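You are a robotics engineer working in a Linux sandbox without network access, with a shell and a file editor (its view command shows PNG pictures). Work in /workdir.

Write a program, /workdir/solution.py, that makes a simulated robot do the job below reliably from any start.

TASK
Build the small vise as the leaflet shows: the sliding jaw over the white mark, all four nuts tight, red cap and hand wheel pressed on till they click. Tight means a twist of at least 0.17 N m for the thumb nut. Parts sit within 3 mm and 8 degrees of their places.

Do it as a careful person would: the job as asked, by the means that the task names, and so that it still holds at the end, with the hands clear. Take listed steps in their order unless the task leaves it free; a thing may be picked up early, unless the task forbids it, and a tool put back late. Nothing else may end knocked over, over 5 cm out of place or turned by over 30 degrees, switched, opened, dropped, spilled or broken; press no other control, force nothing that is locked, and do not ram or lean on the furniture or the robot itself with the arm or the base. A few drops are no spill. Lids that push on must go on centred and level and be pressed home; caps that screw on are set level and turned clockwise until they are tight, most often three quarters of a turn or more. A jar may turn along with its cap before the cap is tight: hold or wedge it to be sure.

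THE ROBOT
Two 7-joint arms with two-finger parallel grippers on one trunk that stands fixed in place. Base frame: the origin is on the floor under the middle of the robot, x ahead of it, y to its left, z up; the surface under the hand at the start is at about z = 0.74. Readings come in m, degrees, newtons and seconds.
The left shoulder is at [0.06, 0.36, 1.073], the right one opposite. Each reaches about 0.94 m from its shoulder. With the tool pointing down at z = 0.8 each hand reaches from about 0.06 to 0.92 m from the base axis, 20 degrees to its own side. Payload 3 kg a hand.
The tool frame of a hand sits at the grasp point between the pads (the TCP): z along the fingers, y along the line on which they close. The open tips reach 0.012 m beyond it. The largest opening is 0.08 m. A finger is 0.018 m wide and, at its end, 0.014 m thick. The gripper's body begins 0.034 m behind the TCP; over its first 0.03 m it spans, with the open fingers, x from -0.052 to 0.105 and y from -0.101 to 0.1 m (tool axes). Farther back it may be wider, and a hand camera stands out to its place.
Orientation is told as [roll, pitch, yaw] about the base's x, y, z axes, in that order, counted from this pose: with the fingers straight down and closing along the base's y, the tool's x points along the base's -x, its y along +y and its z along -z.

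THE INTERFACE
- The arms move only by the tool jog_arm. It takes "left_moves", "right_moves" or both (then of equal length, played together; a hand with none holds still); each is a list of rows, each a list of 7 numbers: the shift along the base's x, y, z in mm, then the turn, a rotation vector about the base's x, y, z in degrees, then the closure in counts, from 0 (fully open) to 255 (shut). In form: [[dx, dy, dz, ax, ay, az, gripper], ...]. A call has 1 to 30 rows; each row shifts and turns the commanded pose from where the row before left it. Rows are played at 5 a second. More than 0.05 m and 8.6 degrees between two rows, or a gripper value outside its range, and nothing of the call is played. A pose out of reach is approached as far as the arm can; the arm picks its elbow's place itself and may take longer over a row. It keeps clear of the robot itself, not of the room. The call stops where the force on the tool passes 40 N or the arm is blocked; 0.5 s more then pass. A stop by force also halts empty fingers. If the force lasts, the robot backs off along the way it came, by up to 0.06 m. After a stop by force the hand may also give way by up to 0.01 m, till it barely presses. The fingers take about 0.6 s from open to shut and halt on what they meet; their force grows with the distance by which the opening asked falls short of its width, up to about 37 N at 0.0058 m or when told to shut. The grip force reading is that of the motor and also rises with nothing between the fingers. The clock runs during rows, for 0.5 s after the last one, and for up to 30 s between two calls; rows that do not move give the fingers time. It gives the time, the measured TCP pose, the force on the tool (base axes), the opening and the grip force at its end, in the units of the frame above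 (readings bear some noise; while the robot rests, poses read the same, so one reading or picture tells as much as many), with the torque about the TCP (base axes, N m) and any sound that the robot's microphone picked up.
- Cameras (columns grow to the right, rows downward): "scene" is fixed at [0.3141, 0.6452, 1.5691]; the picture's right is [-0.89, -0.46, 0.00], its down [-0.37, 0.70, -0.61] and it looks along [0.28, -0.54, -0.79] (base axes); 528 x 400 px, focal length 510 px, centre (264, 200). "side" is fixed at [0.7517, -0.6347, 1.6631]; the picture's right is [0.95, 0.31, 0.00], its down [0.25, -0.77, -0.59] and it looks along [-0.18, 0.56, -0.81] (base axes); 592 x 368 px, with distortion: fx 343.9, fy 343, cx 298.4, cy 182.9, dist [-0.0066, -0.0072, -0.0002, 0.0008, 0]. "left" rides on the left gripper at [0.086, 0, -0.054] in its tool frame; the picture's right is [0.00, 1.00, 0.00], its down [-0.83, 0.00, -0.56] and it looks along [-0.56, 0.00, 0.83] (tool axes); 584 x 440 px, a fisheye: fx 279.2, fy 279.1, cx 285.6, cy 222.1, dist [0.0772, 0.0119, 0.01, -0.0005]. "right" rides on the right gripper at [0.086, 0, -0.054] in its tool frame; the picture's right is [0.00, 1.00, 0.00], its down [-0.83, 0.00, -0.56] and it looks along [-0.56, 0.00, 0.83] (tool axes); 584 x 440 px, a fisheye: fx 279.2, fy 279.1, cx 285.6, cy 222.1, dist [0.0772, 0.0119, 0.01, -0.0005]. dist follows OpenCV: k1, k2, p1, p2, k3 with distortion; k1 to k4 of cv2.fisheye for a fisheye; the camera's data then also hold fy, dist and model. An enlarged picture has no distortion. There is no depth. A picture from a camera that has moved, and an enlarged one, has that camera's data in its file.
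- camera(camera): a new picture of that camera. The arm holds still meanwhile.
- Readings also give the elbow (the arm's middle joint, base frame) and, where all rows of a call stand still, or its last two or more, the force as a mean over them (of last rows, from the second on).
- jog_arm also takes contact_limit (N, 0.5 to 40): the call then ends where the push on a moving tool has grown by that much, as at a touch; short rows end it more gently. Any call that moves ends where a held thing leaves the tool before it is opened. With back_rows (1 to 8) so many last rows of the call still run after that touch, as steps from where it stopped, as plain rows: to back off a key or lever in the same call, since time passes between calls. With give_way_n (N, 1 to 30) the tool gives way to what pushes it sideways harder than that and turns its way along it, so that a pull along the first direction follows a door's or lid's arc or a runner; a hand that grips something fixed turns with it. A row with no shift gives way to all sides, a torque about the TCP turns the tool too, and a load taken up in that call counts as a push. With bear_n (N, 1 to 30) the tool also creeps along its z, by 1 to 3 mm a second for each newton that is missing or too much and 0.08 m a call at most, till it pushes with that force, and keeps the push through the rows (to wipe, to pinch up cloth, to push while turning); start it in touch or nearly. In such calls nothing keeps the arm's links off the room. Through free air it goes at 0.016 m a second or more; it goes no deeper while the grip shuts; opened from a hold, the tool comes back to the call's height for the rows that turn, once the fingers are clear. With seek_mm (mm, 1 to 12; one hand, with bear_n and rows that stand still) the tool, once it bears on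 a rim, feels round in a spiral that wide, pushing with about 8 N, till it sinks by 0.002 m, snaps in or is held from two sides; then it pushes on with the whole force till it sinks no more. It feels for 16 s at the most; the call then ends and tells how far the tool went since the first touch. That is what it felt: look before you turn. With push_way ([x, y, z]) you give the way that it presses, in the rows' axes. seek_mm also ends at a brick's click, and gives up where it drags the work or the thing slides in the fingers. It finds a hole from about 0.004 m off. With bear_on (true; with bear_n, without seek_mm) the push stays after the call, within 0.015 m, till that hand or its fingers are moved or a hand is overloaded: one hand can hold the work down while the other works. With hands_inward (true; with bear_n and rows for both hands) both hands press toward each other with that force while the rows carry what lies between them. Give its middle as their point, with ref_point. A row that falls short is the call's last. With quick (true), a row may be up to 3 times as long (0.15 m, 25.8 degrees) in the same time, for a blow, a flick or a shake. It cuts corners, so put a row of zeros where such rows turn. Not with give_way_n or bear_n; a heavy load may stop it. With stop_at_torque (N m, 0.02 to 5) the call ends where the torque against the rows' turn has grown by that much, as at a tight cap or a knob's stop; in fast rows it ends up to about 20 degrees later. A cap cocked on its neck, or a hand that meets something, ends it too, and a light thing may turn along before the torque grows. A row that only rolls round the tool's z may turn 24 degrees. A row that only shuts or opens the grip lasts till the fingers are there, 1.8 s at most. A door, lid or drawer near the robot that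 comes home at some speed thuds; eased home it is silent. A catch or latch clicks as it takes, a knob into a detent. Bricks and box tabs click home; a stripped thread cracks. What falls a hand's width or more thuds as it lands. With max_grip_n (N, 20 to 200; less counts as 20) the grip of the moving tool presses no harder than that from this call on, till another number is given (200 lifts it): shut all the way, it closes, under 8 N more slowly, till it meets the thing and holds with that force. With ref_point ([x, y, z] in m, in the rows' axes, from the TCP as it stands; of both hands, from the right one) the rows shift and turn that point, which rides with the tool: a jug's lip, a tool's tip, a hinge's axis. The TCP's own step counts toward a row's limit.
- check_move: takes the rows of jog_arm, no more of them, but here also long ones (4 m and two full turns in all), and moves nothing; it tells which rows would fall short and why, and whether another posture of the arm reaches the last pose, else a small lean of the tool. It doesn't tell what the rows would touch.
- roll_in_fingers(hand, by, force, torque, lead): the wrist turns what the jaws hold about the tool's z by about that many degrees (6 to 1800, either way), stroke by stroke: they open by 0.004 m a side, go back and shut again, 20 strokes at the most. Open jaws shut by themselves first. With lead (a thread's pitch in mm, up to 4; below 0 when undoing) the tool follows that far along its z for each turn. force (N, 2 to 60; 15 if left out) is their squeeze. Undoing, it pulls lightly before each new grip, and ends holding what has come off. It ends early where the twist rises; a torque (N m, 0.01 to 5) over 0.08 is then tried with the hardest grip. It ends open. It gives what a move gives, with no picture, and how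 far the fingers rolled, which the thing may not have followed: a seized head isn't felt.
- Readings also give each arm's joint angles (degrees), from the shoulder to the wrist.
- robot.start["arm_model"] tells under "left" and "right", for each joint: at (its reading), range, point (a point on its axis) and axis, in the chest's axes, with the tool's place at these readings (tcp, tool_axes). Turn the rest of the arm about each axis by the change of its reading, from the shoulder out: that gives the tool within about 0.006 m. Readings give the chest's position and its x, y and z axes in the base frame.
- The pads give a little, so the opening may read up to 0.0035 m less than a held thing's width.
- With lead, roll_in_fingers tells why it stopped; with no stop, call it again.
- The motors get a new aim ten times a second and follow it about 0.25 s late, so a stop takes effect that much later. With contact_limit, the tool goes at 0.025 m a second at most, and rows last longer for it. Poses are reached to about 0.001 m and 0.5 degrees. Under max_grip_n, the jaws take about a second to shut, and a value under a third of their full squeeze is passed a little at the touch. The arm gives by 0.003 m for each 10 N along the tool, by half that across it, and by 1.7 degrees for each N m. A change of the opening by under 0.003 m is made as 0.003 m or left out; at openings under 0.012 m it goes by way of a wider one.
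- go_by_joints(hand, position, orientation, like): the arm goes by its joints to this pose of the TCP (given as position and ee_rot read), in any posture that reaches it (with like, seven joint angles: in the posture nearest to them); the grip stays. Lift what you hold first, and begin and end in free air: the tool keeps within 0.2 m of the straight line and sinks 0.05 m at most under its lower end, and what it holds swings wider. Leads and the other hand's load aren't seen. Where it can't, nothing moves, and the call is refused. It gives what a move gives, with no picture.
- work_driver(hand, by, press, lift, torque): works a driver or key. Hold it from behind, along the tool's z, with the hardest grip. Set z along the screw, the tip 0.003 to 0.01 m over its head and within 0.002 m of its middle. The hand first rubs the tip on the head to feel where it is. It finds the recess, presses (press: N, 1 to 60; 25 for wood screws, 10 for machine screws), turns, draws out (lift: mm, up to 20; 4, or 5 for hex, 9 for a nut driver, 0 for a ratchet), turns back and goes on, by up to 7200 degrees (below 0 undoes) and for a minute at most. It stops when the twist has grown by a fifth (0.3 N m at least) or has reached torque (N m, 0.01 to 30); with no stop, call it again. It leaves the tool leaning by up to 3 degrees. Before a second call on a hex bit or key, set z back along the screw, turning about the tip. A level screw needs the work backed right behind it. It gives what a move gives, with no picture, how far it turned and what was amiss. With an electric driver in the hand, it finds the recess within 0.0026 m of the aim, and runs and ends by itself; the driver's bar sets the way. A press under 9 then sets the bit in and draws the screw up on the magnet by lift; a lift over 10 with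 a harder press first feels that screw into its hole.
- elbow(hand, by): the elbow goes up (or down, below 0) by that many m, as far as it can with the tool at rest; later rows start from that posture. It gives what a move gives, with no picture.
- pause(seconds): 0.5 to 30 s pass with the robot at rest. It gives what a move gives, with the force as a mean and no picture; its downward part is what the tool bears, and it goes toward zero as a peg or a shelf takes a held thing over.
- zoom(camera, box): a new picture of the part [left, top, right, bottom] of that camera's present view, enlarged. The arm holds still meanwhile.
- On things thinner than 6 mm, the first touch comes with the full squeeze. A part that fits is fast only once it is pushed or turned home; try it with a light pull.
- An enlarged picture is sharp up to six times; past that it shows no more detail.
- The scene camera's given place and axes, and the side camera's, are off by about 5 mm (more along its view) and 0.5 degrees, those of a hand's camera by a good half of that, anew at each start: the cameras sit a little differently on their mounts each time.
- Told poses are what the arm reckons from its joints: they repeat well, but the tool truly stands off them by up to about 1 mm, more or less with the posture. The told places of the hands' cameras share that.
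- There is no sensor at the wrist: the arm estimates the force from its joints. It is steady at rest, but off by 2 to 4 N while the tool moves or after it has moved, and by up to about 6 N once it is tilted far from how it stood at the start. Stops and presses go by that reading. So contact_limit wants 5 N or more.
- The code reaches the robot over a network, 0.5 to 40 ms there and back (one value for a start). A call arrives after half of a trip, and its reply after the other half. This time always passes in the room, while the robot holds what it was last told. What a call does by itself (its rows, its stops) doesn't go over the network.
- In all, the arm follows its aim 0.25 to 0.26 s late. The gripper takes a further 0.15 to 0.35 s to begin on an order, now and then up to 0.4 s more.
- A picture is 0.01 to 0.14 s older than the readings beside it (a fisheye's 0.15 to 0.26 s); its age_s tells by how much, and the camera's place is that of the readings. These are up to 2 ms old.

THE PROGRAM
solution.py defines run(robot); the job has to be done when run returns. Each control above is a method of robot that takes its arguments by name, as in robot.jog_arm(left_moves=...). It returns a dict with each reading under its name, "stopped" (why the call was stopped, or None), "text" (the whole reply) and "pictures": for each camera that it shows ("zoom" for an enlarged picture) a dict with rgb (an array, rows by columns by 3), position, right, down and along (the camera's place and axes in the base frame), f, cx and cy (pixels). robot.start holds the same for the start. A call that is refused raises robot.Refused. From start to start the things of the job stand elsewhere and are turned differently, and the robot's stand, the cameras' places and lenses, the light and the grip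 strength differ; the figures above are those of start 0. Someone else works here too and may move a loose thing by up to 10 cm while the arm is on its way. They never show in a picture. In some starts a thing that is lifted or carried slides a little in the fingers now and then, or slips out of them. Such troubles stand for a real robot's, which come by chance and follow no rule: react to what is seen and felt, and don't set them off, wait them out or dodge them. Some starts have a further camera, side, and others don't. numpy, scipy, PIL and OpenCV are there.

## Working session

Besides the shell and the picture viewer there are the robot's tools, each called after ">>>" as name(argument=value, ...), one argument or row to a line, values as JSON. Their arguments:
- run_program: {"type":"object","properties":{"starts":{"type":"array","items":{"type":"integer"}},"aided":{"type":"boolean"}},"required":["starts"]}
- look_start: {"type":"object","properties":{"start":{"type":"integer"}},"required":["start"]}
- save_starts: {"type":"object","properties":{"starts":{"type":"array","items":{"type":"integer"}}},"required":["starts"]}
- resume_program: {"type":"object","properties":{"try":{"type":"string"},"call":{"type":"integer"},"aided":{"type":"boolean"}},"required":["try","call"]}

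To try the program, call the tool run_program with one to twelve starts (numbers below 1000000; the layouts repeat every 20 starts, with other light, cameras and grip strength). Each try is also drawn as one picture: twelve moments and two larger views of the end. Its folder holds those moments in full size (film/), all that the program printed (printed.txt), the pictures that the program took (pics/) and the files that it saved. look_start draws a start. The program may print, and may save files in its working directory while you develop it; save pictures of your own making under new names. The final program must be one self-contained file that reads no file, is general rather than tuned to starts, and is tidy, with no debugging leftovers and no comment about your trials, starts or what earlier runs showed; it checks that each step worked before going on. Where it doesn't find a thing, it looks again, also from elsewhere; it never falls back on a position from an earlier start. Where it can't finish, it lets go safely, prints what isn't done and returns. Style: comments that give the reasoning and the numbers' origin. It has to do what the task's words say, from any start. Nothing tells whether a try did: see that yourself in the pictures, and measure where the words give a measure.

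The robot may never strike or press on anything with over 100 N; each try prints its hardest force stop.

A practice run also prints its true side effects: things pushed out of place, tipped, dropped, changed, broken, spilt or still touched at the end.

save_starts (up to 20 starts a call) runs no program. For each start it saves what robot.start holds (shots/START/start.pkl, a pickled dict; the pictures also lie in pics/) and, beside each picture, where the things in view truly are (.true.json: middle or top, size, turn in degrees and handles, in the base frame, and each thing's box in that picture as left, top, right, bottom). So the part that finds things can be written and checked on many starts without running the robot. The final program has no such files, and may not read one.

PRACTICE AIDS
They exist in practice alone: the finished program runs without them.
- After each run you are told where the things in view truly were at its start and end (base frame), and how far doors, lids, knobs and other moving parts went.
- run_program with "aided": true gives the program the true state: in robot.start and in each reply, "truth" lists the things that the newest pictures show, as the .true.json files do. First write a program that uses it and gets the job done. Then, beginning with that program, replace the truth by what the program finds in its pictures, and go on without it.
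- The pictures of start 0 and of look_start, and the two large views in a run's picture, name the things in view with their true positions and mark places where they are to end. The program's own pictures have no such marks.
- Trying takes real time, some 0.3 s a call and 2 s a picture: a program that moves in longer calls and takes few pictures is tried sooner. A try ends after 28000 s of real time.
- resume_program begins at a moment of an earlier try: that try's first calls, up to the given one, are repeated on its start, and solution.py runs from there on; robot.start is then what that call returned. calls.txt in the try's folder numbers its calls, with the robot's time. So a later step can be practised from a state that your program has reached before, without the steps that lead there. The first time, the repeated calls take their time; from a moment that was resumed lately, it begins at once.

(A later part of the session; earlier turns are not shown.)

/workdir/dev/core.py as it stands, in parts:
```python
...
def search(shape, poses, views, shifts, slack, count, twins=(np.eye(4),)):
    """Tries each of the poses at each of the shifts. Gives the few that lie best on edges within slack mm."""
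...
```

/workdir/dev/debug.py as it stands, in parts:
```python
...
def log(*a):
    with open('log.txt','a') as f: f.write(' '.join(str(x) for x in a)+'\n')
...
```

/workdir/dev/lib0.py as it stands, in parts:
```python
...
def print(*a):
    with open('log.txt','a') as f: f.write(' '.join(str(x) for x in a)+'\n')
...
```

```bash
cd /workdir; grep -v "the force on the tool changed\|^     pic\|settled" runs/024_start13/log.txt | grep -B22 -A8 "^TROUBLE.*get tight" | cut -c1-330; echo; grep -h "rolled \|twisted\|pulled" runs/024_start{1,2,3}/log.txt | grep -v "#" | cut -c1-170 | head -40
```

```text
   # 287 roll_in_fingers fingers rolled: 1080.0 | strokes: 7  
  rolled 2.7 n 287 pos [558.3 -20.4 819.7] off [ 0.02 -0.19  6.34] [  -0.93    0.98 -179.95] F [-0.3 -1.   0.1] T [0.37 0.02 0.06] gap 37.2
   # 289 roll_in_fingers fingers rolled: 1062.0 | strokes: 9 | stopped: the twist at the wrist rose to the torque asked for  
  rolled -0.2 n 289 pos [558.4 -20.4 813.7] off [ 0.12 -0.19  0.34] [  -0.58    0.16 -120.26] F [ 1.5 -1.9  0.3] T [0.41 0.25 0.02] gap 37.2
  twisted False n 292 pos [558.2 -20.2 813.8] off [-0.08  0.01  0.44] [ -0.1   -0.19 -68.76] F [ 0.2 -0.5  0.9] T [ 0.35 -0.18  0.12] gap 24.2
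   # 295 roll_in_fingers fingers rolled: 811.0 | strokes: 8  
  rolled -2.3 n 295 pos [558.5 -17.9 818.4] off [0.22 2.31 5.04] [-0.06  0.23 65.84] F [ 1.9 -0.5  0.8] T [0.24 0.09 0.04] gap 38.6
   # 296 jog_arm left hand out of reach, approached as far as the arm can: row 1 (row 1: joint 7 at its end (1 is at the shoulder); short by 0.001 m and 8.0 degrees) [-22.6, 73.2, 72.7, 104.2, -76.9, 69.6, -209.9] [-32.8, -28.6, 7.9, 142.6, 4.3, 66.0, -27.5]
   # 297 roll_in_fingers fingers rolled: 2.0 | strokes: 5 | stopped: the arm has no room for the strokes  
  rolled -2.3 n 297 pos [558.6 -17.9 818.4] off [0.32 2.31 5.04] [-0.14  0.16 65.54] F [1.9 0.  1.3] T [ 0.23  0.15 -0.03] gap 23.6
   # 298 jog_arm left hand out of reach, approached as far as the arm can: row 1 (row 1: joint 7 at its end (1 is at the shoulder); short by 0.001 m and 8.0 degrees) [-22.9, 74.0, 73.4, 104.2, -77.8, 70.3, -210.0] [-32.8, -28.6, 7.9, 142.6, 4.3, 66.0, -27.5]
   # 299 roll_in_fingers fingers rolled: 2.0 | strokes: 5 | stopped: the arm has no room for the strokes  
  rolled -2.3 n 299 pos [558.6 -17.9 818.3] off [0.32 2.31 4.94] [-0.15  0.01 65.24] F [ 1.8 -1.   0.2] T [ 0.25 -0.06  0.09] gap 23.6
   # 300 jog_arm left hand out of reach, approached as far as the arm can: row 1 (row 1: joint 7 at its end (1 is at the shoulder); short by 0.001 m and 8.0 degrees) [-23.5, 76.0, 74.8, 104.2, -79.7, 72.1, -209.9] [-32.8, -28.6, 7.9, 142.6, 4.3, 66.0, -27.5]
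   # 301 roll_in_fingers fingers rolled: 2.0 | strokes: 5 | stopped: the arm has no room for the strokes  
  rolled -2.3 n 301 pos [558.7 -17.4 818.1] off [0.42 2.81 4.74] [-0.08 -0.07 64.84] F [ 1.7 -1.1  0.5] T [0.2  0.03 0.11] gap 23.6
   # 302 jog_arm left hand out of reach, approached as far as the arm can: row 1 (row 1: joint 7 at its end (1 is at the shoulder); short by 0.001 m and 8.0 degrees) [-24.1, 78.1, 76.3, 104.2, -81.6, 73.9, -209.9] [-32.8, -28.6, 7.9, 142.6, 4.3, 66.0, -27.5]
   # 303 roll_in_fingers fingers rolled: 2.0 | strokes: 5 | stopped: the arm has no room for the strokes  
  rolled -2.3 n 303 pos [558.7 -17.5 817.9] off [0.42 2.71 4.54] [-0.17 -0.28 64.64] F [ 1.3 -1.3  0.4] T [ 0.19 -0.11  0.08] gap 23.6
   # 304 jog_arm left hand out of reach, approached as far as the arm can: row 1 (row 1: joint 7 at its end (1 is at the shoulder); short by 0.001 m and 8.0 degrees) [-24.1, 78.3, 76.4, 104.2, -82.0, 74.1, -209.9] [-32.8, -28.6, 7.9, 142.6, 4.3, 66.0, -27.5]
   # 305 roll_in_fingers fingers rolled: 2.0 | strokes: 5 | stopped: the arm has no room for the strokes  
  rolled -2.3 n 305 pos [558.6 -17.6 817.9] off [0.32 2.61 4.54] [-0.27 -0.5  64.54] F [ 0.9 -0.8  0.8] T [ 0.17 -0.17 -0.06] gap 23.6
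TROUBLE nut it does not get tight call 305
STEP 5 nut call 305 real 1572 sim 1160
   # 307 jog_arm left hand out of reach, approached as far as the arm can: row 1 (row 1: joint 7 at its end (1 is at the shoulder); short by 0.004 m and 0.0 degrees) [-24.1, 78.4, 76.5, 104.3, -82.4, 74.2, -210.0] [-32.8, -28.6, 7.9, 142.6, 4.3, 66.0, -27.5]
   # 308 jog_arm left hand out of reach, approached as far as the arm can: row 1 (row 1: joint 7 at its end (1 is at the shoulder); short by 0.018 m and 0.0 degrees) [-24.1, 78.4, 76.5, 104.3, -82.4, 74.2, -210.0] [-32.8, -28.6, 7.9, 142.6, 4.3, 66.0, -27.5]
   # 310 jog_arm left hand out of reach, approached as far as the arm can: row 1 (row 1: joint 7 at its end (1 is at the shoulder); short by 0.007 m and 0.0 degrees) [-24.2, 78.5, 76.5, 104.4, -82.6, 74.2, -209.9] [-32.8, -28.6, 7.9, 142.6, 4.3, 66.0, -27.5]
   # 311 jog_arm left hand out of reach, approached as far as the arm can: row 1 (row 1: joint 7 at its end (1 is at the shoulder); short by 0.03 m and 0.0 degrees) [-24.2, 78.5, 76.5, 104.4, -82.6, 74.2, -209.9] [-32.8, -28.6, 7.9, 142.6, 4.3, 66.0, -27.5]
   # 312 jog_arm left hand out of reach, approached as far as the arm can: row 1 (row 1: joint 7 at its end (1 is at the shoulder); short by 0.03 m and 0.0 degrees) [-24.2, 78.5, 76.5, 104.4, -82.6, 74.2, -209.9] [-32.8, -28.6, 7.9, 142.6, 4.3, 66.0, -27.5]
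   # 314 jog_arm left hand out of reach, approached as far as the arm can: row 1 (row 1: joint 7 at its end (1 is at the shoulder); short by 0.038 m and 4.0 degrees) [-24.2, 78.5, 76.5, 104.4, -82.6, 74.2, -209.9] [-32.8, -28.6, 7.9, 142.6, 4.3, 66.0, -27.5]
   # 322 jog_arm left hand out of reach, approached as far as the arm can: row 1 (row 1: joint 7 at its end (1 is at the shoulder); short by 0.037 m and 7.0 degrees) [-24.2, 78.5, 76.5, 104.4, -82.6, 74.2, -209.9] [-32.8, -28.6, 7.9, 142.6, 4.3, 66.0, -27.5]

  pulled n 171 pos [605.7  88.5 831.4] off [0. 0. 0.] [0.07 0.21 0.1 ] F [ 0.3  4.5 -9.2] T [-0.02 -0.22 -0.02] gap 23.2
  rolled 2.7 n 175 pos [606.7  88.9 834.4] off [-0.3   0.88  6.03] [  0.52   0.42 179.49] F [-0.6  1.8  0.5] T [-0.26 -0.15  0.03] gap 38.3
  rolled -0.3 n 177 pos [606.9  88.6 827.9] off [-0.1   0.58 -0.47] [  1.54  -0.32 179.28] F [-1.1  1.5 -0.2] T [-0.32 -0.32  0.07] gap 38.3
  rolled -1.0 n 179 pos [607.2  88.6 827.7] off [ 0.2   0.58 -0.67] [  0.12   0.38 -23.71] F [0.  1.  0.9] T [-0.22 -0.21  0.06] gap 38.6
  twisted stopped in row 10 (right hand): the torque grew by the amount asked; the commanded pose is now the measured one n 182 pos [606.9  88.9 828.3] off [-0.1   0.88 -
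  pulled n 214 pos [640.3  49.2 832.3] off [0.  0.  0.1] [-0.21  0.07  0.1 ] F [ 3.8  4.5 -8.6] T [-0.15 -0.2   0.03] gap 23.2
  rolled 2.7 n 218 pos [640.9  49.6 836. ] off [0.05 0.43 7.3 ] [ -0.03   1.59 179.24] F [ 1.   0.2 -0.3] T [-0.2  -0.24 -0.03] gap 38.0
  rolled -0.3 n 220 pos [641.2  49.4 828.5] off [ 0.35  0.23 -0.2 ] [  -0.32    0.66 -152.35] F [-1.1  1.2  0. ] T [-0.06 -0.28 -0.03] gap 38.3
  rolled -1.1 n 222 pos [641.3  49.1 830.1] off [ 0.45 -0.07  1.4 ] [  0.28   0.46 -64.65] F [-1.4  0.9 -0.7] T [-0.25 -0.4   0.09] gap 38.3
  twisted stopped in row 3 (right hand): the torque grew by the amount asked; the commanded pose is now the measured one n 225 pos [640.1  49.5 828.1] off [-0.75  0.33 -0
  pulled n 354 pos [480.2 -20.6 816.5] off [-0.1 -0.1  0.1] [-0.02  0.2   0.1 ] F [  8.2   7.9 -10.7] T [ 0.   -0.23 -0.13] gap 23.2
  rolled 2.7 n 358 pos [480.5 -20.6 821.1] off [0.53 0.67 7.75] [ -0.16   0.02 179.93] F [-0.7  1.7 -0.2] T [-0.26 -0.33  0.07] gap 37.7
  rolled -0.2 n 360 pos [480.4 -20.6 814.9] off [0.43 0.67 1.55] [  -0.79   -0.33 -122.87] F [-0.4  1.  -0.2] T [-0.26 -0.15  0.02] gap 37.4
  twisted stopped in row 9 (right hand): the torque grew by the amount asked; the commanded pose is now the measured one n 363 pos [480.4 -20.5 813.7] off [0.43 0.77 0.35
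  pulled n 420 pos [514.9 -60.2 815.6] off [0.  0.  0.1] [0. 0. 0.] F [ 3.9 -4.4 -9. ] T [-0.08 -0.26  0.15] gap 23.2
  rolled 2.7 n 424 pos [515.8 -59.4 821.3] off [ 0.65 -0.57  8.  ] [  1.13  -0.9  179.2 ] F [-2.7 -0.9 -1.1] T [-0.02 -0.32  0.06] gap 37.1
  rolled -0.2 n 426 pos [515.1 -59.6 816.2] off [-0.05 -0.77  2.9 ] [   0.29    0.73 -124.99] F [-2.3 -2.2  0.6] T [ 0.17 -0.28  0.15] gap 37.4
  twisted stopped in row 7 (left hand): the torque grew by the amount asked; the commanded pose is now the measured one n 429 pos [514.7 -59.3 812.4] off [-0.45 -0.47 -0.
  pulled n 173 pos [560.6 -39.3 832.4] off [0. 0. 0.] [-0.   0.2  0.1] F [  3.6   3.1 -10. ] T [ 0.01 -0.15  0.13] gap 23.8
  rolled 2.7 n 177 pos [561.2 -39.3 836.2] off [0.64 0.09 8.1 ] [  1.36   0.34 179.85] F [-1.3  1.4 -0.2] T [-0.15 -0.17  0.02] gap 36.2
  rolled -0.3 n 179 pos [560.9 -39.4 830.6] off [ 0.34 -0.01  2.5 ] [   0.33    0.13 -113.95] F [-1.2 -0.6  0. ] T [ 0.06 -0.18  0.1 ] gap 37.2
  twisted stopped in row 4 (right hand): the torque grew by the amount asked; the commanded pose is now the measured one n 182 pos [561.2 -39.6 827.8] off [ 0.64 -0.21 -0
  pulled n 214 pos [568.8  11.6 832.4] off [0. 0. 0.] [-0.   0.1 -0. ] F [  3.9   2.7 -10.6] T [ 0.17 -0.09  0.06] gap 24.0
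  rolled 2.7 n 218 pos [569.1  11.6 837.2] off [-0.46  0.31  8.26] [ -0.15   0.03 179.11] F [-2.  -1.5 -0.9] T [ 0.23 -0.21 -0.01] gap 36.2
  rolled -0.2 n 220 pos [569.6  11.6 828.7] off [ 0.04  0.31 -0.24] [  0.4    0.71 -40.09] F [-1.5  0.6 -1.1] T [-0.01 -0.15  0.09] gap 37.2
  twisted stopped in row 4 (right hand): the torque grew by the amount asked; the commanded pose is now the measured one n 223 pos [569.9  11.3 828.9] off [ 0.34  0.01 -0
  pulled n 261 pos [724.8 -68.9 820.1] off [0.  0.1 0. ] [0.02 0.1  0.1 ] F [ 3.6 -3.2 -6.2] T [-0.19 -0.25 -0.1 ] gap 23.3
  rolled 2.7 n 265 pos [725.2 -68.4 821.4] off [ 0.16 -0.42  8.39] [ -0.42  -1.05 179.66] F [-0.1  0.   0. ] T [-0.04 -0.05 -0.04] gap 37.2
  rolled -0.2 n 267 pos [724.5 -68.7 811.9] off [-0.54 -0.72 -1.11] [   0.1     1.21 -123.64] F [ 1.5 -0.4 -0.1] T [-0.01  0.15 -0.09] gap 36.5
  twisted stopped in row 7 (left hand): the torque grew by the amount asked; the commanded pose is now the measured one n 270 pos [724.9 -68.2 813.6] off [-0.14 -0.22  0.
  pulled n 325 pos [733.5 -17.6 814.8] off [0. 0. 0.] [-0.2  0.1 -0. ] F [ 4.1  1.8 -8.4] T [ 0.2  -0.04  0.2 ] gap 23.3
  rolled 2.7 n 329 pos [734.6 -17.3 820.8] off [0.62 0.35 8.22] [  0.55   1.13 178.76] F [0.6 0.3 1.1] T [ 0.08 -0.05  0.05] gap 38.2
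  rolled -0.3 n 331 pos [733.7 -17.5 811.7] off [-0.28  0.15 -0.88] [  0.45  -0.15 179.76] F [ 0.4 -0.7  0.3] T [ 0.17 -0.02 -0.03] gap 38.4
  rolled -1.2 n 333 pos [734.5 -16.7 811.8] off [ 0.52  0.95 -0.78] [  0.31   0.14 -95.83] F [-0.2 -1.3  0.8] T [ 0.34 -0.13 -0.01] gap 38.4
  twisted False n 336 pos [734.2 -18.3 813.3] off [ 0.22 -0.65  0.72] [ -0.08  -0.07 -68.14] F [-1.5  0.3 -0.8] T [-0.12 -0.21  0.42] gap 23.3
  rolled -1.9 n 339 pos [733.7 -17.6 813.3] off [-0.28  0.05  0.72] [  -0.14    0.01 -149.74] F [-1.7 -1.7  0.1] T [ 0.17 -0.19  0.09] gap 37.9
  twisted stopped in row 2 (right hand): the torque grew by the amount asked; the commanded pose is now the measured one n 342 pos [734.3 -17.7 813.9] off [ 0.32 -0.05  1
  pulled n 169 pos [737.2 -20.2 832.2] off [0. 0. 0.] [0.01 0.1  0.  ] F [ 1.   1.  -7.9] T [-0.04  0.13  0.07] gap 23.2
  rolled 2.7 n 173 pos [737.1 -19.9 835.2] off [-0.05  0.83  6.22] [  0.15   0.45 179.59] F [-0.6  1.8 -0.7] T [-0.1   0.03 -0.01] gap 38.1
  rolled -0.3 n 175 pos [737.3 -20.3 827.6] off [ 0.15  0.43 -1.38] [  -0.53    0.14 -144.01] F [-0.5  1.  -0.9] T [-0.1   0.03 -0.08] gap 38.4
```

```bash
cd /workdir; cat > dev/nutstat.py <<'E'
import re,glob,sys
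for f in sorted(glob.glob(f'/workdir/runs/{sys.argv[1]}/log.txt')):
    out=[];cur=''
    for l in open(f):
        if l.startswith('  pulled'):
            if cur: out.append(cur)
            z=float(re.search(r'off \[(.*?)\]',l).group(1).split()[2]); cur='' if z<1.5 else 'MISS '
            cur+=' '
        m=re.search(r'rolled: ([\d.]+) \| strokes: (\d+)(.*)',l)
        if m: cur+=f"{float(m.group(1))/360:.1f}"+('T' if 'twist' in m.group(3) else '?' if 'stopped' in m.group(3) else '')+' '
        if l.startswith('  twisted'):
            r=re.search(r'row (\d+)',l); T=re.search(r' T \[(.*?)\]',l).group(1).split()[2]; cur+=f"[{'s'+r.group(1) if r else 'no'} {T} g{l.split()[-1]}] "
    print(f.split('/')[3][4:],' |'.join(out+[cur])[:330])
E
python dev/nutstat.py '024*'; grep -h "grasp_force\|grasp force" -r runs/024_start13/calls.txt | head -3; head -c 600 runs/024_start13/calls.txt
```

```text
start1  3.0 3.0 0.7T [s10 -0.11 g23.2]  | 3.0 3.0 0.8T [s3 -0.1 g23.5]  | 3.0 2.9T [s9 -0.03 g23.2]  | 3.0 3.0T [s7 -0.06 g23.2] 
start10  3.0 2.9T [s9 -0.05 g23.1]  | 3.0 3.0 0.2T [s12 0.14 g23.1]  | 3.0 2.9T [s4 0.15 g23.1]  | 3.0 2.9T [s12 0.14 g23.2] 
start12  3.0 3.0 0.8T [s9 -0.15 g23.1]  | 3.0 2.9T [s10 0.08 g23.4] 
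start13  3.0 3.0 0.0T [s3 -0.13 g23.2]  | 3.0 3.0 0.2T [s3 0.03 g23.4]  | 3.0 3.0T [no 0.12 g24.2] 2.3 0.0? 0.0? 0.0? 0.0? 0.0? 
start14  3.0 2.9T [s3 0.14 g23.3]  | 3.0 3.0 1.0T [s6 0. g23.1]  | 3.0 2.9T [s5 0.07 g23.1]  | 3.0 2.9T [s3 0.02 g23.1] 
start2  3.0 3.0T [s4 -0.09 g23.3]  | 3.0 2.9T [s4 0.11 g23.3]  | 3.0 2.9T [s7 0.06 g23.3]  | 3.0 3.0 0.9T [no 0.42 g23.3] 1.9T [s2 0.12 g23.5] 
start3  3.0 3.0 1.5 1.8T [s9 0.15 g23.5]  | 3.0 2.9T [s4 -0.03 g23.2]  | 3.0 2.9T [no 0.18 g23.8] 0.8T [s11 0.2 g23.5]  | 3.0 2.9T [s13 0.14 g23.5] 
start4  3.0 3.0T [s6 0.23 g23.4]  | 3.0 2.9T [s3 0.07 g23.4]  | 3.0 3.0 0.8T [s7 0.06 g23.4]  | 3.0 3.0T [s10 -0.09 g23.4] 
start6  3.0 2.9T [no 0.33 g24.1] 1.4T [s10 0.17 g23.4]  | 3.0 3.0T [no 0.2 g24.1] 1.1T [s9 0.19 g23.1]  | 3.0 3.0 0.1T [no 0.4 g23.4] 0.2T [s11 0.15 g23.4]  | 3.0 2.8T [s14 0.21 g23.1] 
start7  3.0 2.9T [no -0.17 g23.4] 1.2T [no -0.03 g23.6]  | 3.0 2.9T [s10 -0.03 g23.4]  | 3.0 2.9T [s10 0.02 g23.4]  | 3.0 2.9T [s14 0.16 g23.4] 
start8  3.0 2.9T [s9 -0.14 g23.2]  | 3.0 3.0 1.5T [s10 0.1 g23.2]  | 3.0 2.9T [s3 -0.12 g23.2]  | 3.0 3.0 2.8 1.4T [s3 -0.04 g23.2] 
start9  3.0 2.9T [s2 -0.21 g23.1]  | 3.0 3.0 0.3T [s3 0.05 g23.3]  | 3.0 2.9T [s13 -0.06 g23.1]  | 3.0 2.9T [s9 0. g23.1] 
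1 2.9 s jog_arm
2 5.6 s jog_arm
3 6.3 s jog_arm
4 7.3 s pause
5 7.3 s zoom
6 8.3 s jog_arm
7 9.3 s pause
8 9.4 s zoom
9 9.4 s zoom
10 9.4 s zoom
11 9.4 s zoom
12 9.4 s zoom
13 9.5 s zoom
14 12.8 s jog_arm
15 13.8 s pause
16 13.8 s zoom
17 13.8 s zoom
18 13.8 s zoom
19 13.8 s zoom
20 13.8 s zoom
21 13.9 s zoom
22 16.0 s jog_arm
23 17.0 s pause
24 17.0 s zoom
25 17.0 s zoom
26 17.0 s zoom
27 17.1 s zoom
28 17.1 s zoom
29 17.1 s zoom
30 20.0 s jog_arm
31 20.7 s jog_arm
32 21.7 s pause
33 21.7 s zoom
34 22.6 s jog_arm
35 23.6 s pause
36 23.6 s zoom
37 23.6 s zoom
38 23.7 s zoom
39 23.7 s zoom
40 2
```

```bash
cd /workdir; for s in 7 8 2; do echo "== $s"; awk '/^STEP 12/{f=1} f' runs/024_start$s/log.txt | grep -v "the force on the tool changed\|settled\|^SURVEY" | cut -c1-190 | head -$([ $s = 8 ] && echo 12 || echo 34); done
```

```text
== 7
STEP 12 wheel call 630 real 2554 sim 1615
   inspect wheel moved [ 0.02 -0.11 -0.67] axis 0.3 up 90.6 share 0.68
     pic 54
   inspect wheel moved [ 0.41  0.13 -1.  ] axis 0.3 up 90.7 share 0.59
     pic 55
 move right wheel final cost 2.3 w 53 hold [ 0.  0. 19.] pick [ 659.45 -475.89  774.18] 11 put [660.58  -0.4  777.41] 9
  gripped n 646 pos [ 659.7 -475.9  774.5] off [ 0.25 -0.01  0.32] [ 0.05  0.2  -0.24] F [ 1.7  0.  -0.5] T [0.02 0.09 0.2 ] gap 52.8
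   in hand [ 0.76  0.04 -0.47] r[-0.05 -0.39  0.27] 0.49 [0.43, 0.47, 0.5]
   vise [0.98 0.14 0.3 ] r[0.05 1.07 0.2 ] [0.34, 0.05, 0.05] z 739.9
     pic 56
   in hand [ 0.1  -0.13 -0.2 ] r[ 0.05  0.13 -0.3 ] 0.57 [0.42, 0.56, 0.58]
   vise [-1.58  0.96 -0.29] r[-0.07 -0.14 -0.3 ] [0.44, 0.44, 0.45] z 739.7
     pic 57
   in hand [ 0.06  0.02 -0.04] r[ 0.02  0.02 -0.09] 0.58 [0.31, 0.45, 0.55]
   vise [-0.05 -0.04  0.42] r[0.03 0.23 0.08] [0.45, 0.45, 0.54] z 740.1
     pic 58
   in hand [ 0.03  0.02 -0.03] r[ 0.   -0.    0.01] 0.57 [0.32, 0.45, 0.55]
   vise [-0.29 -1.12 -0.82] r[-0.   -0.13  0.56] [0.47, 0.47, 0.53] z 739.3
     pic 59
   in hand [ 0.06 -0.04 -0.05] r[-0.    0.   -0.01] 0.58 [0.32, 0.5, 0.56]
   vise [-0.16  0.73  0.96] r[ 0.02  0.31 -0.38] [0.47, 0.47, 0.51] z 740.2
     pic 60
   in hand [-0.04  0.    0.  ] r[ 0.    0.03 -0.02] 0.59 [0.31, 0.42, 0.57]
   vise [ 0.08 -0.55 -0.63] r[ 0.01 -0.07  0.21] [0.54, 0.54, 0.53] z 739.6
     pic 61
TROUBLE wheel it does not go in call 670
STEP 12 wheel call 670 real 2617 sim 1678
   inspect wheel moved [-0.46  0.52 -0.46] axis 0.5 up 90.8 share 0.65
     pic 62
   inspect wheel moved [-0.03  0.73 -0.78] axis 0.6 up 90.9 share 0.56
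     pic 63
 move right wheel final cost 4.8 w 53 hold [ 0.  6. 19.] pick [ 659.26 -474.57  780.28] 1 put [658.07   0.09 780.07] 15
  gripped n 745 pos [ 659.7 -474.4  780.8] off [0.44 0.17 0.52] [-0.06 -0.    0.04] F [ 0.7 -0.1  0.4] T [0.12 0.19 0.15] gap 52.6
   in hand [0.4  0.09 0.22] r[-0.05 -1.06  0.42] 0.51 [0.48, 0.51, 0.2]
== 8
STEP 12 wheel call 615 real 2463 sim 1734
   inspect wheel moved [ 0.04 -1.12 -0.04] axis 0.3 up 90.4 share 0.64
     pic 55
   inspect wheel moved [ 0.96 -0.66 -0.91] axis 1.4 up 91.4 share 0.48
     pic 56
 move right wheel final cost 2.5 w 53 hold [ 0.  0. 19.] pick [ 576.07 -492.27  774.64] 11 put [ 676.59 -103.96  776.45] 9
  gripped n 631 pos [ 575.7 -492.1  775.1] off [-0.37  0.17  0.46] [-0.13 -0.18  0.28] F [-0.8 -0.8 -3.2] T [ 0.06 -0.06  0.08] gap 52.6
   in hand [ 0.56 -0.16 -0.59] r[ 0.03 -0.35 -0.17] 0.35 [0.35, 0.3, 0.3]
   vise [-1.56 -0.18  0.02] r[-0.01  0.54  0.09] [0.28, 0.04, 0.23] z 739.9
     pic 57
TROUBLE wheel the vise is no longer where it was seen call 635
STEP 12 wheel call 635 real 2492 sim 1772
== 2
STEP 12 wheel call 495 real 2003 sim 1463
   inspect wheel moved [ 1.09 -1.38 -0.07] axis 0.6 up 90.0 share 0.57
     pic 48
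   inspect wheel moved [ 2.15 -1.21 -0.63] axis 0.9 up 89.7 share 0.54
     pic 49
 move right wheel final cost 3.3 w 53 hold [ 0.  0. 19.] pick [ 668.97 -321.35  774.9 ] 0 put [784.98 -53.12 775.83] 0
  gripped n 510 pos [ 668.9 -321.6  775.7] off [-0.07 -0.25  0.8 ] [-0.03 -0.    0.32] F [-0.5  0.5  0.6] T [ 0.02 -0.13  0.01] gap 52.6
   in hand [ 0.18 -0.06  0.03] r[0.   0.6  0.25] 0.42 [0.37, 0.42, 0.21]
   vise [-0.35  0.64 -0.65] r[0.03 0.13 0.02] [0.48, 0.48, 0.44] z 739.6
     pic 50
   # 515 jog_arm right hand out of reach, approached as far as the arm can: row 6 (row 6: the arm is stretched; short by 0.005 m and 0.0 degrees) [40.2, -50.5, -52.1, 140.2, -38.1, 79.2, 9.5
   in hand [-0.03  0.   -0.01] r[ 0.   -0.13  0.12] 0.57 [0.54, 0.58, 0.33]
   vise [ 1.23 -0.46  0.76] r[-0.04 -0.04 -0.02] [0.67, 0.67, 0.66] z 740.4
     pic 51
   # 519 jog_arm right hand out of reach, approached as far as the arm can: row 4 (row 4: the arm is stretched; short by 0.005 m and 0.0 degrees) [40.2, -50.5, -52.1, 140.2, -38.1, 79.1, 9.5
   # 520 jog_arm right hand out of reach, approached as far as the arm can: row 1 (row 1: the arm is stretched; short by 0.003 m and 0.0 degrees) [40.2, -50.4, -52.1, 140.2, -38.1, 79.1, 9.5
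TROUBLE wheel it sticks call 520
STEP 12 wheel call 520 real 2043 sim 1507
   inspect wheel moved [ 0.06 -1.45  0.01] axis 0.5 up 90.1 share 0.6
     pic 52
   inspect wheel moved [ 1.17 -1.34 -0.6 ] axis 0.8 up 89.7 share 0.51
     pic 53
 move right wheel final cost 4.1 w 53 hold [ 0.  0. 19.] pick [ 668.52 -320.78  774.65] 0 put [785.93 -53.1  775.73] 15
  gripped n 595 pos [ 668.2 -320.6  775. ] off [-0.32  0.18  0.35] [0.07 0.11 0.06] F [-0.1 -0.5  0.6] T [ 0.12 -0.01  0.18] gap 52.8
   in hand [ 0.57 -0.07 -0.44] r[0.   0.33 0.08] 0.48 [0.24, 0.44, 0.46]
   vise [ 0.13  0.14 -0.44] r[ 0.04  0.02 -0.21] [0.47, 0.15, 0.39] z 740.0
     pic 54
   in hand [ 0.13  0.03 -0.1 ] r[ 0.   -0.2  -0.05] 0.62 [0.58, 0.62, 0.38]
   vise [-1.12  0.19  0.27] r[0.   0.   0.28] [0.47, 0.27, 0.03] z 740.2
     pic 55
  lined up n 604 pos [795.3 -54.6 775.8] off [-0.19 -0.32  0.49] [0.22 0.18 0.21] F [ 0.8  1.3 -1. ] T [ 0.19  0.1  -0.1 ] gap 52.8
  advanced n 606 pos [784.5 -52.8 775.9] off [ 0.34 -0.51  0.59] [-0.22 -0.05 -0.09] F [ 7.7 -1.6 -0.7] T [ 0.3  -0.03  0.19] gap 52.8
  press n 608 pos [784.3 -53.3 776.4] off [-0.2 -0.5  0.5] [-0.03 -0.2  -0.1 ] F [13.1 -2.  -2. ] T [0.29 0.03 0.15] gap 52.8
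   # 609 jog_arm heard: snap  
```

```bash
cd /workdir && wc -l src/* && cat src/00_head* src/40_arm*
```

```text
    13 src/00_head.py
   252 src/10_geometry.py
   147 src/20_shapes.py
   208 src/30_vision.py
   201 src/40_arm.py
   312 src/50_scene.py
   358 src/60_plan.py
   418 src/70_job.py
  1909 total
"""Builds the small vise in the order of its leaflet.

Every thing is found by fitting a model of its edges to pictures of the hand cameras.
"""
from copy import copy
from dataclasses import dataclass, field, replace
from functools import cached_property, lru_cache
from operator import itemgetter

import cv2
import numpy as np
from numpy.linalg import inv, norm
from scipy.spatial.transform import Rotation
# ---------------------------------------------------------------------------------------------
# The arms.
# ---------------------------------------------------------------------------------------------

DOWN = np.diag([-1.0, 1.0, -1.0])      # the tool's axes at roll, pitch and yaw 0
CAMERA = frame(turn(-34.17 * Y) @ turn(90 * Z), (86, 0, -54))     # in the tool frame, as the task tells it
OPEN = 80.0


def tool_down(at, yaw):
    return frame(turn(yaw * Z) @ DOWN, at)


class Arm:
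    """One arm with its gripper and camera. Rows count from the commanded pose, so that is kept as aim."""

    def __init__(self, robot, side):
        self.robot, self.side, self.sign = robot, side, 1 if side == "left" else -1
        self.chain = {name: np.array(value, float) for name, value in robot.start["arm_model"][side].items()}
        self.chest = frame(np.array(robot.start["chest axes"]).T, 1000 * np.array(robot.start["chest position"]))
        self.shoulder = place(self.chest, 1000 * self.chain["point"][0])
        self.lens = robot.start["pictures"][side]
        self.camera, self.grey, self.heard = CAMERA, np.ones(3), ""
        self.read(robot.start)
        self.aim, self.opening, self.settled = self.pose, self.gap, True

    def read(self, reply):
        def value(name):
            return np.array(reply[f"{self.side}_{name}"], float)

        rot = Rotation.from_euler("xyz", value("ee_rot"), degrees=True).as_matrix() @ DOWN
        self.pose = frame(rot, 1000 * value("position"))
        self.gap, self.force, self.torque = 1000 * float(value("finger_gap")), value("wrist_force"), value("wrist_torque")
        self.twisted, self.text = abs(value("joint angles")[2]) > 60, reply.get("text", "")
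        self.stopped = reply.get("stopped") or "out of reach" in self.text
        self.heard += "".join(line for line in self.text.splitlines() if line.startswith("heard"))

    @property
    def holds(self):
        return self.opening == 0 and self.gap > 4

    @property
    def clicked(self):
        return "snap" in self.heard or "click" in self.heard

    # --- poses and paths ---

    def wrist(self, poses):
        """The last joint's angle, which follows the tool's yaw from the arm's plane, and that plane's heading."""
        plane = heading(poses[..., :3, 3] - self.shoulder)
        return wrap(self.sign * (yaw_of(poses[..., :3, :3] @ DOWN) - plane) + 45) - 45, plane

    def radius(self, points):
        return norm((points - self.shoulder)[..., :2], axis=-1)

    def _split(self, pose):
        """A pose as place, lean and yaw; the yaw is counted the way that the last joint can turn."""
        wrist, plane = self.wrist(pose)
        return np.r_[pose[:3, 3], turn_of(swing(-Z, pose[:3, 2])), plane + self.sign * wrist]

    def strain(self, poses):
        """How far elbow and forearm must twist for each pose (degrees); infinite where it is out of reach.

        Damped least squares on the robot's own arm model, with every joint 4 degrees short of its ends."""
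        chain, goals = self.chain, inv(self.chest) @ np.array(poses)
        low, high = (chain["range"] + (4, -4)).T
        wrists, planes = self.wrist(np.array(poses))
        joints = np.c_[-self.sign * planes, np.tile([10, 0, 125, 0, 50], (len(goals), 1)), wrists].clip(low, high)
        loose = np.ones_like(joints)
        for _ in range(24):
            rot, at, axes, points = np.tile(np.eye(3), (len(goals), 1, 1)), np.zeros((len(goals), 3)), [], []
            for k in range(7):
                axes.append(rot @ unit(chain["axis"][k]))
                points.append(rot @ chain["point"][k] + at)
                step = turn(axes[k] * (joints[:, k:k + 1] - chain["at"][k]))
                rot, at = step @ rot, np.einsum("nij,nj->ni", step, at - points[k]) + points[k]
            tcp = rot @ chain["tcp"] + at
            miss = np.c_[3 * (goals[:, :3, 3] / 1000 - tcp),            # 1 m counts as 3 radians
                         np.radians(turn_of(goals[:, :3, :3] @ chain["tool_axes"] @ rot.transpose(0, 2, 1)))]
            slopes = np.stack([np.c_[3 * np.cross(a, tcp - p), a] for a, p in zip(axes, points)], 2) * loose[:, None]
            pull = np.linalg.solve(slopes @ slopes.transpose(0, 2, 1) + 0.002 * np.eye(6), miss[..., None])
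            wanted = joints + np.degrees(slopes.transpose(0, 2, 1) @ pull)[..., 0].clip(-20, 20)
            joints = wanted.clip(low, high)
            loose = np.where(wanted == joints, 1, 0.1)
        reached = (norm(miss, axis=1) < 0.004) & (np.abs(wrists + 45) < 158)
        return np.where(reached, np.abs(joints[:, 2]) + 0.3 * np.abs(joints[:, 4]), np.inf)

    def path(self, start, goals, step=40.0):
        """Poses for rows from start through the goals. The hand turns the way that its last joint allows."""
        poses = []
        for goal in goals:
            a, b = self._split(start), self._split(goal)
            turning = norm(b[3:6] - a[3:6]) + abs(b[6] - a[6])
            count = int(np.ceil(max(norm(b[:3] - a[:3]) / step, turning / min(8.3, step), 1e-6)))
            for s in a + np.arange(1, count + 1)[:, None] / count * (b - a):
                poses.append(frame(turn(s[3:6]) @ turn(s[6] * Z) @ DOWN, s[:3]))
            start = goal
        return poses

    def arc(self, start, goal):
        """Poses from start to goal that lead round the shoulder, since the hand can't come near it."""
        poses = np.array([start, *self.path(start, [goal], 25)])
        radii = self.radius(poses[:, :3, 3])
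        outward = unit((poses[:, :3, 3] - self.shoulder) * (1, 1, 0))
        return moved(poses, np.maximum(min(radii[0], radii[-1], 420) - radii, 0)[:, None] * outward)

    def drawn_in(self, pose, by):
        """The pose that much nearer to the shoulder, if it is far enough out for that."""
        return moved(pose, -np.clip(self.radius(pose[:3, 3]) - 420, 0, by) * unit((pose[:3, 3] - self.shoulder) * (1, 1, 0)))

    def _rows(self, poses):
        grip = float(np.clip(255 * (1 - self.opening / OPEN), 0, 255))
        return [[*(b[:3, 3] - a[:3, 3]).tolist(), *turn_of(b[:3, :3] @ a[:3, :3].T).tolist(), grip]
                for a, b in zip([self.aim] + poses, poses)]

    # --- moving ---

    def play(self, poses, **options):
        """Plays rows through the poses. False if the robot stopped them."""
        for k in range(0, len(poses), 30):
            self.read(self.robot.jog_arm(**{f"{self.side}_moves": self._rows(poses[k:k + 30])}, **options))
            self.settled = False
            self.aim = poses[k:k + 30][-1]
            if self.stopped or "bear_n" in options:
                self.aim = self.pose
            if self.stopped:
                return False
        return True

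    def go(self, *goals, step=40.0, **options):
        return self.play(self.path(self.aim, goals, step), **options)

    def wait(self):
        """The arm lags by 0.25 s and a picture by as much again."""
        self.read(self.robot.pause(seconds=0.5))

    def rest(self):
        """Lets the arm settle. Counting on from where it truly stands makes up for what it fell short."""
        if not self.settled:
            self.wait()
            self.aim, self.settled = self.pose, True

    def grip(self, opening, **options):
        self.opening = opening
        self.play([self.aim], **options)

    def roll(self, **options):
        """Gives the degrees that the fingers rolled."""
        self.read(self.robot.roll_in_fingers(hand=self.side, **options))
        self.aim, self.opening, self.settled = self.pose, self.gap, False
        return abs(float(self.text.split("fingers rolled:")[1].split()[0]))

    def untwist(self, goal):
        """Goes to goal with the elbow back over the forearm; once swung aside, it stays so and costs reach."""
        wrist, plane = self.wrist(goal)
        try:
            self.read(self.robot.go_by_joints(
                hand=self.side, position=(goal[:3, 3] / 1000).tolist(),
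                orientation=Rotation.from_matrix(goal[:3, :3] @ DOWN).as_euler("xyz", degrees=True).tolist(),
                like=[float(-self.sign * plane), -20, 0, 143, 0, 55, float(wrist)]))
            self.aim, self.settled = self.pose, False
        except self.robot.Refused:
            pass
        log('  untwist', self.twisted, self.text.split('joint angles')[1 + (self.sign < 0)][:60])  #DEBUG

    # --- looking ---

    def _zoom(self, box):
        reply = self.robot.zoom(camera=self.side, box=[int(v) for v in box])
        return View(reply["pictures"]["zoom"], self.pose @ self.camera, self.pose, self.gap, self.grey)

    def overlook(self):
        """Six enlarged pictures that cover the fisheye's view above the fingers."""
        self.rest()
        columns = self.lens["rgb"].shape[1] // 2 + np.array([-165, 0, 165])
        return [self._zoom(np.r_[middle - 90, middle + 90]) for middle in grid(columns, (90, 250))]

    def look(self, points):
        """An enlarged picture of the part of the fisheye's view that holds these points."""
        self.rest()
        local = unplace(self.pose @ self.camera, np.reshape(points, (-1, 3)))
        theta = np.arccos(unit(local)[:, 2:])
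        bent = theta * np.polyval([*self.lens["dist"][::-1], 1], theta ** 2)
        size = np.array(self.lens["rgb"].shape[1::-1])
        uv = np.clip(unit(local[:, :2]) * bent * self.lens["f"] + (self.lens["cx"], self.lens["cy"]), 0, size)
        half = np.maximum(np.ptp(uv, axis=0) / 2, size[0] / 12)       # it is sharp up to six times
        middle = np.clip((uv.min(0) + uv.max(0)) / 2, half, size - half)
        return self._zoom(np.r_[middle - half, middle + half])

    def calibrate(self):
        """Finds how the camera truly sits (some mm and 0.3 degrees off) from where it sees the fingers."""
        lines = finger_edges(self.gap)
        view = self.look(place(self.pose, grid((-15, 15), (-50, 50), (-20, 15))))
        view.tool = None
        guesses = [moved(self.pose, by) for by in grid(*[np.arange(-12, 13, 3.0)] * 3)]
        fits = [fit(lines, pose, [view], reach=2, slack=(4, 4, 4, 0.5, 0.5, 0.5), pivot=view.pose)
                for pose in search(lines, guesses, [view], grid(*[(-1, 0, 1)] * 3), 1.2, 5)]
        pose, share = max(fits, key=second)
        self.camera = inv(pose) @ view.pose
        self.grey = view.rgb[-90:-20, 100:-100].mean((0, 1))       # the hand's body serves as a grey card
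        return share
```

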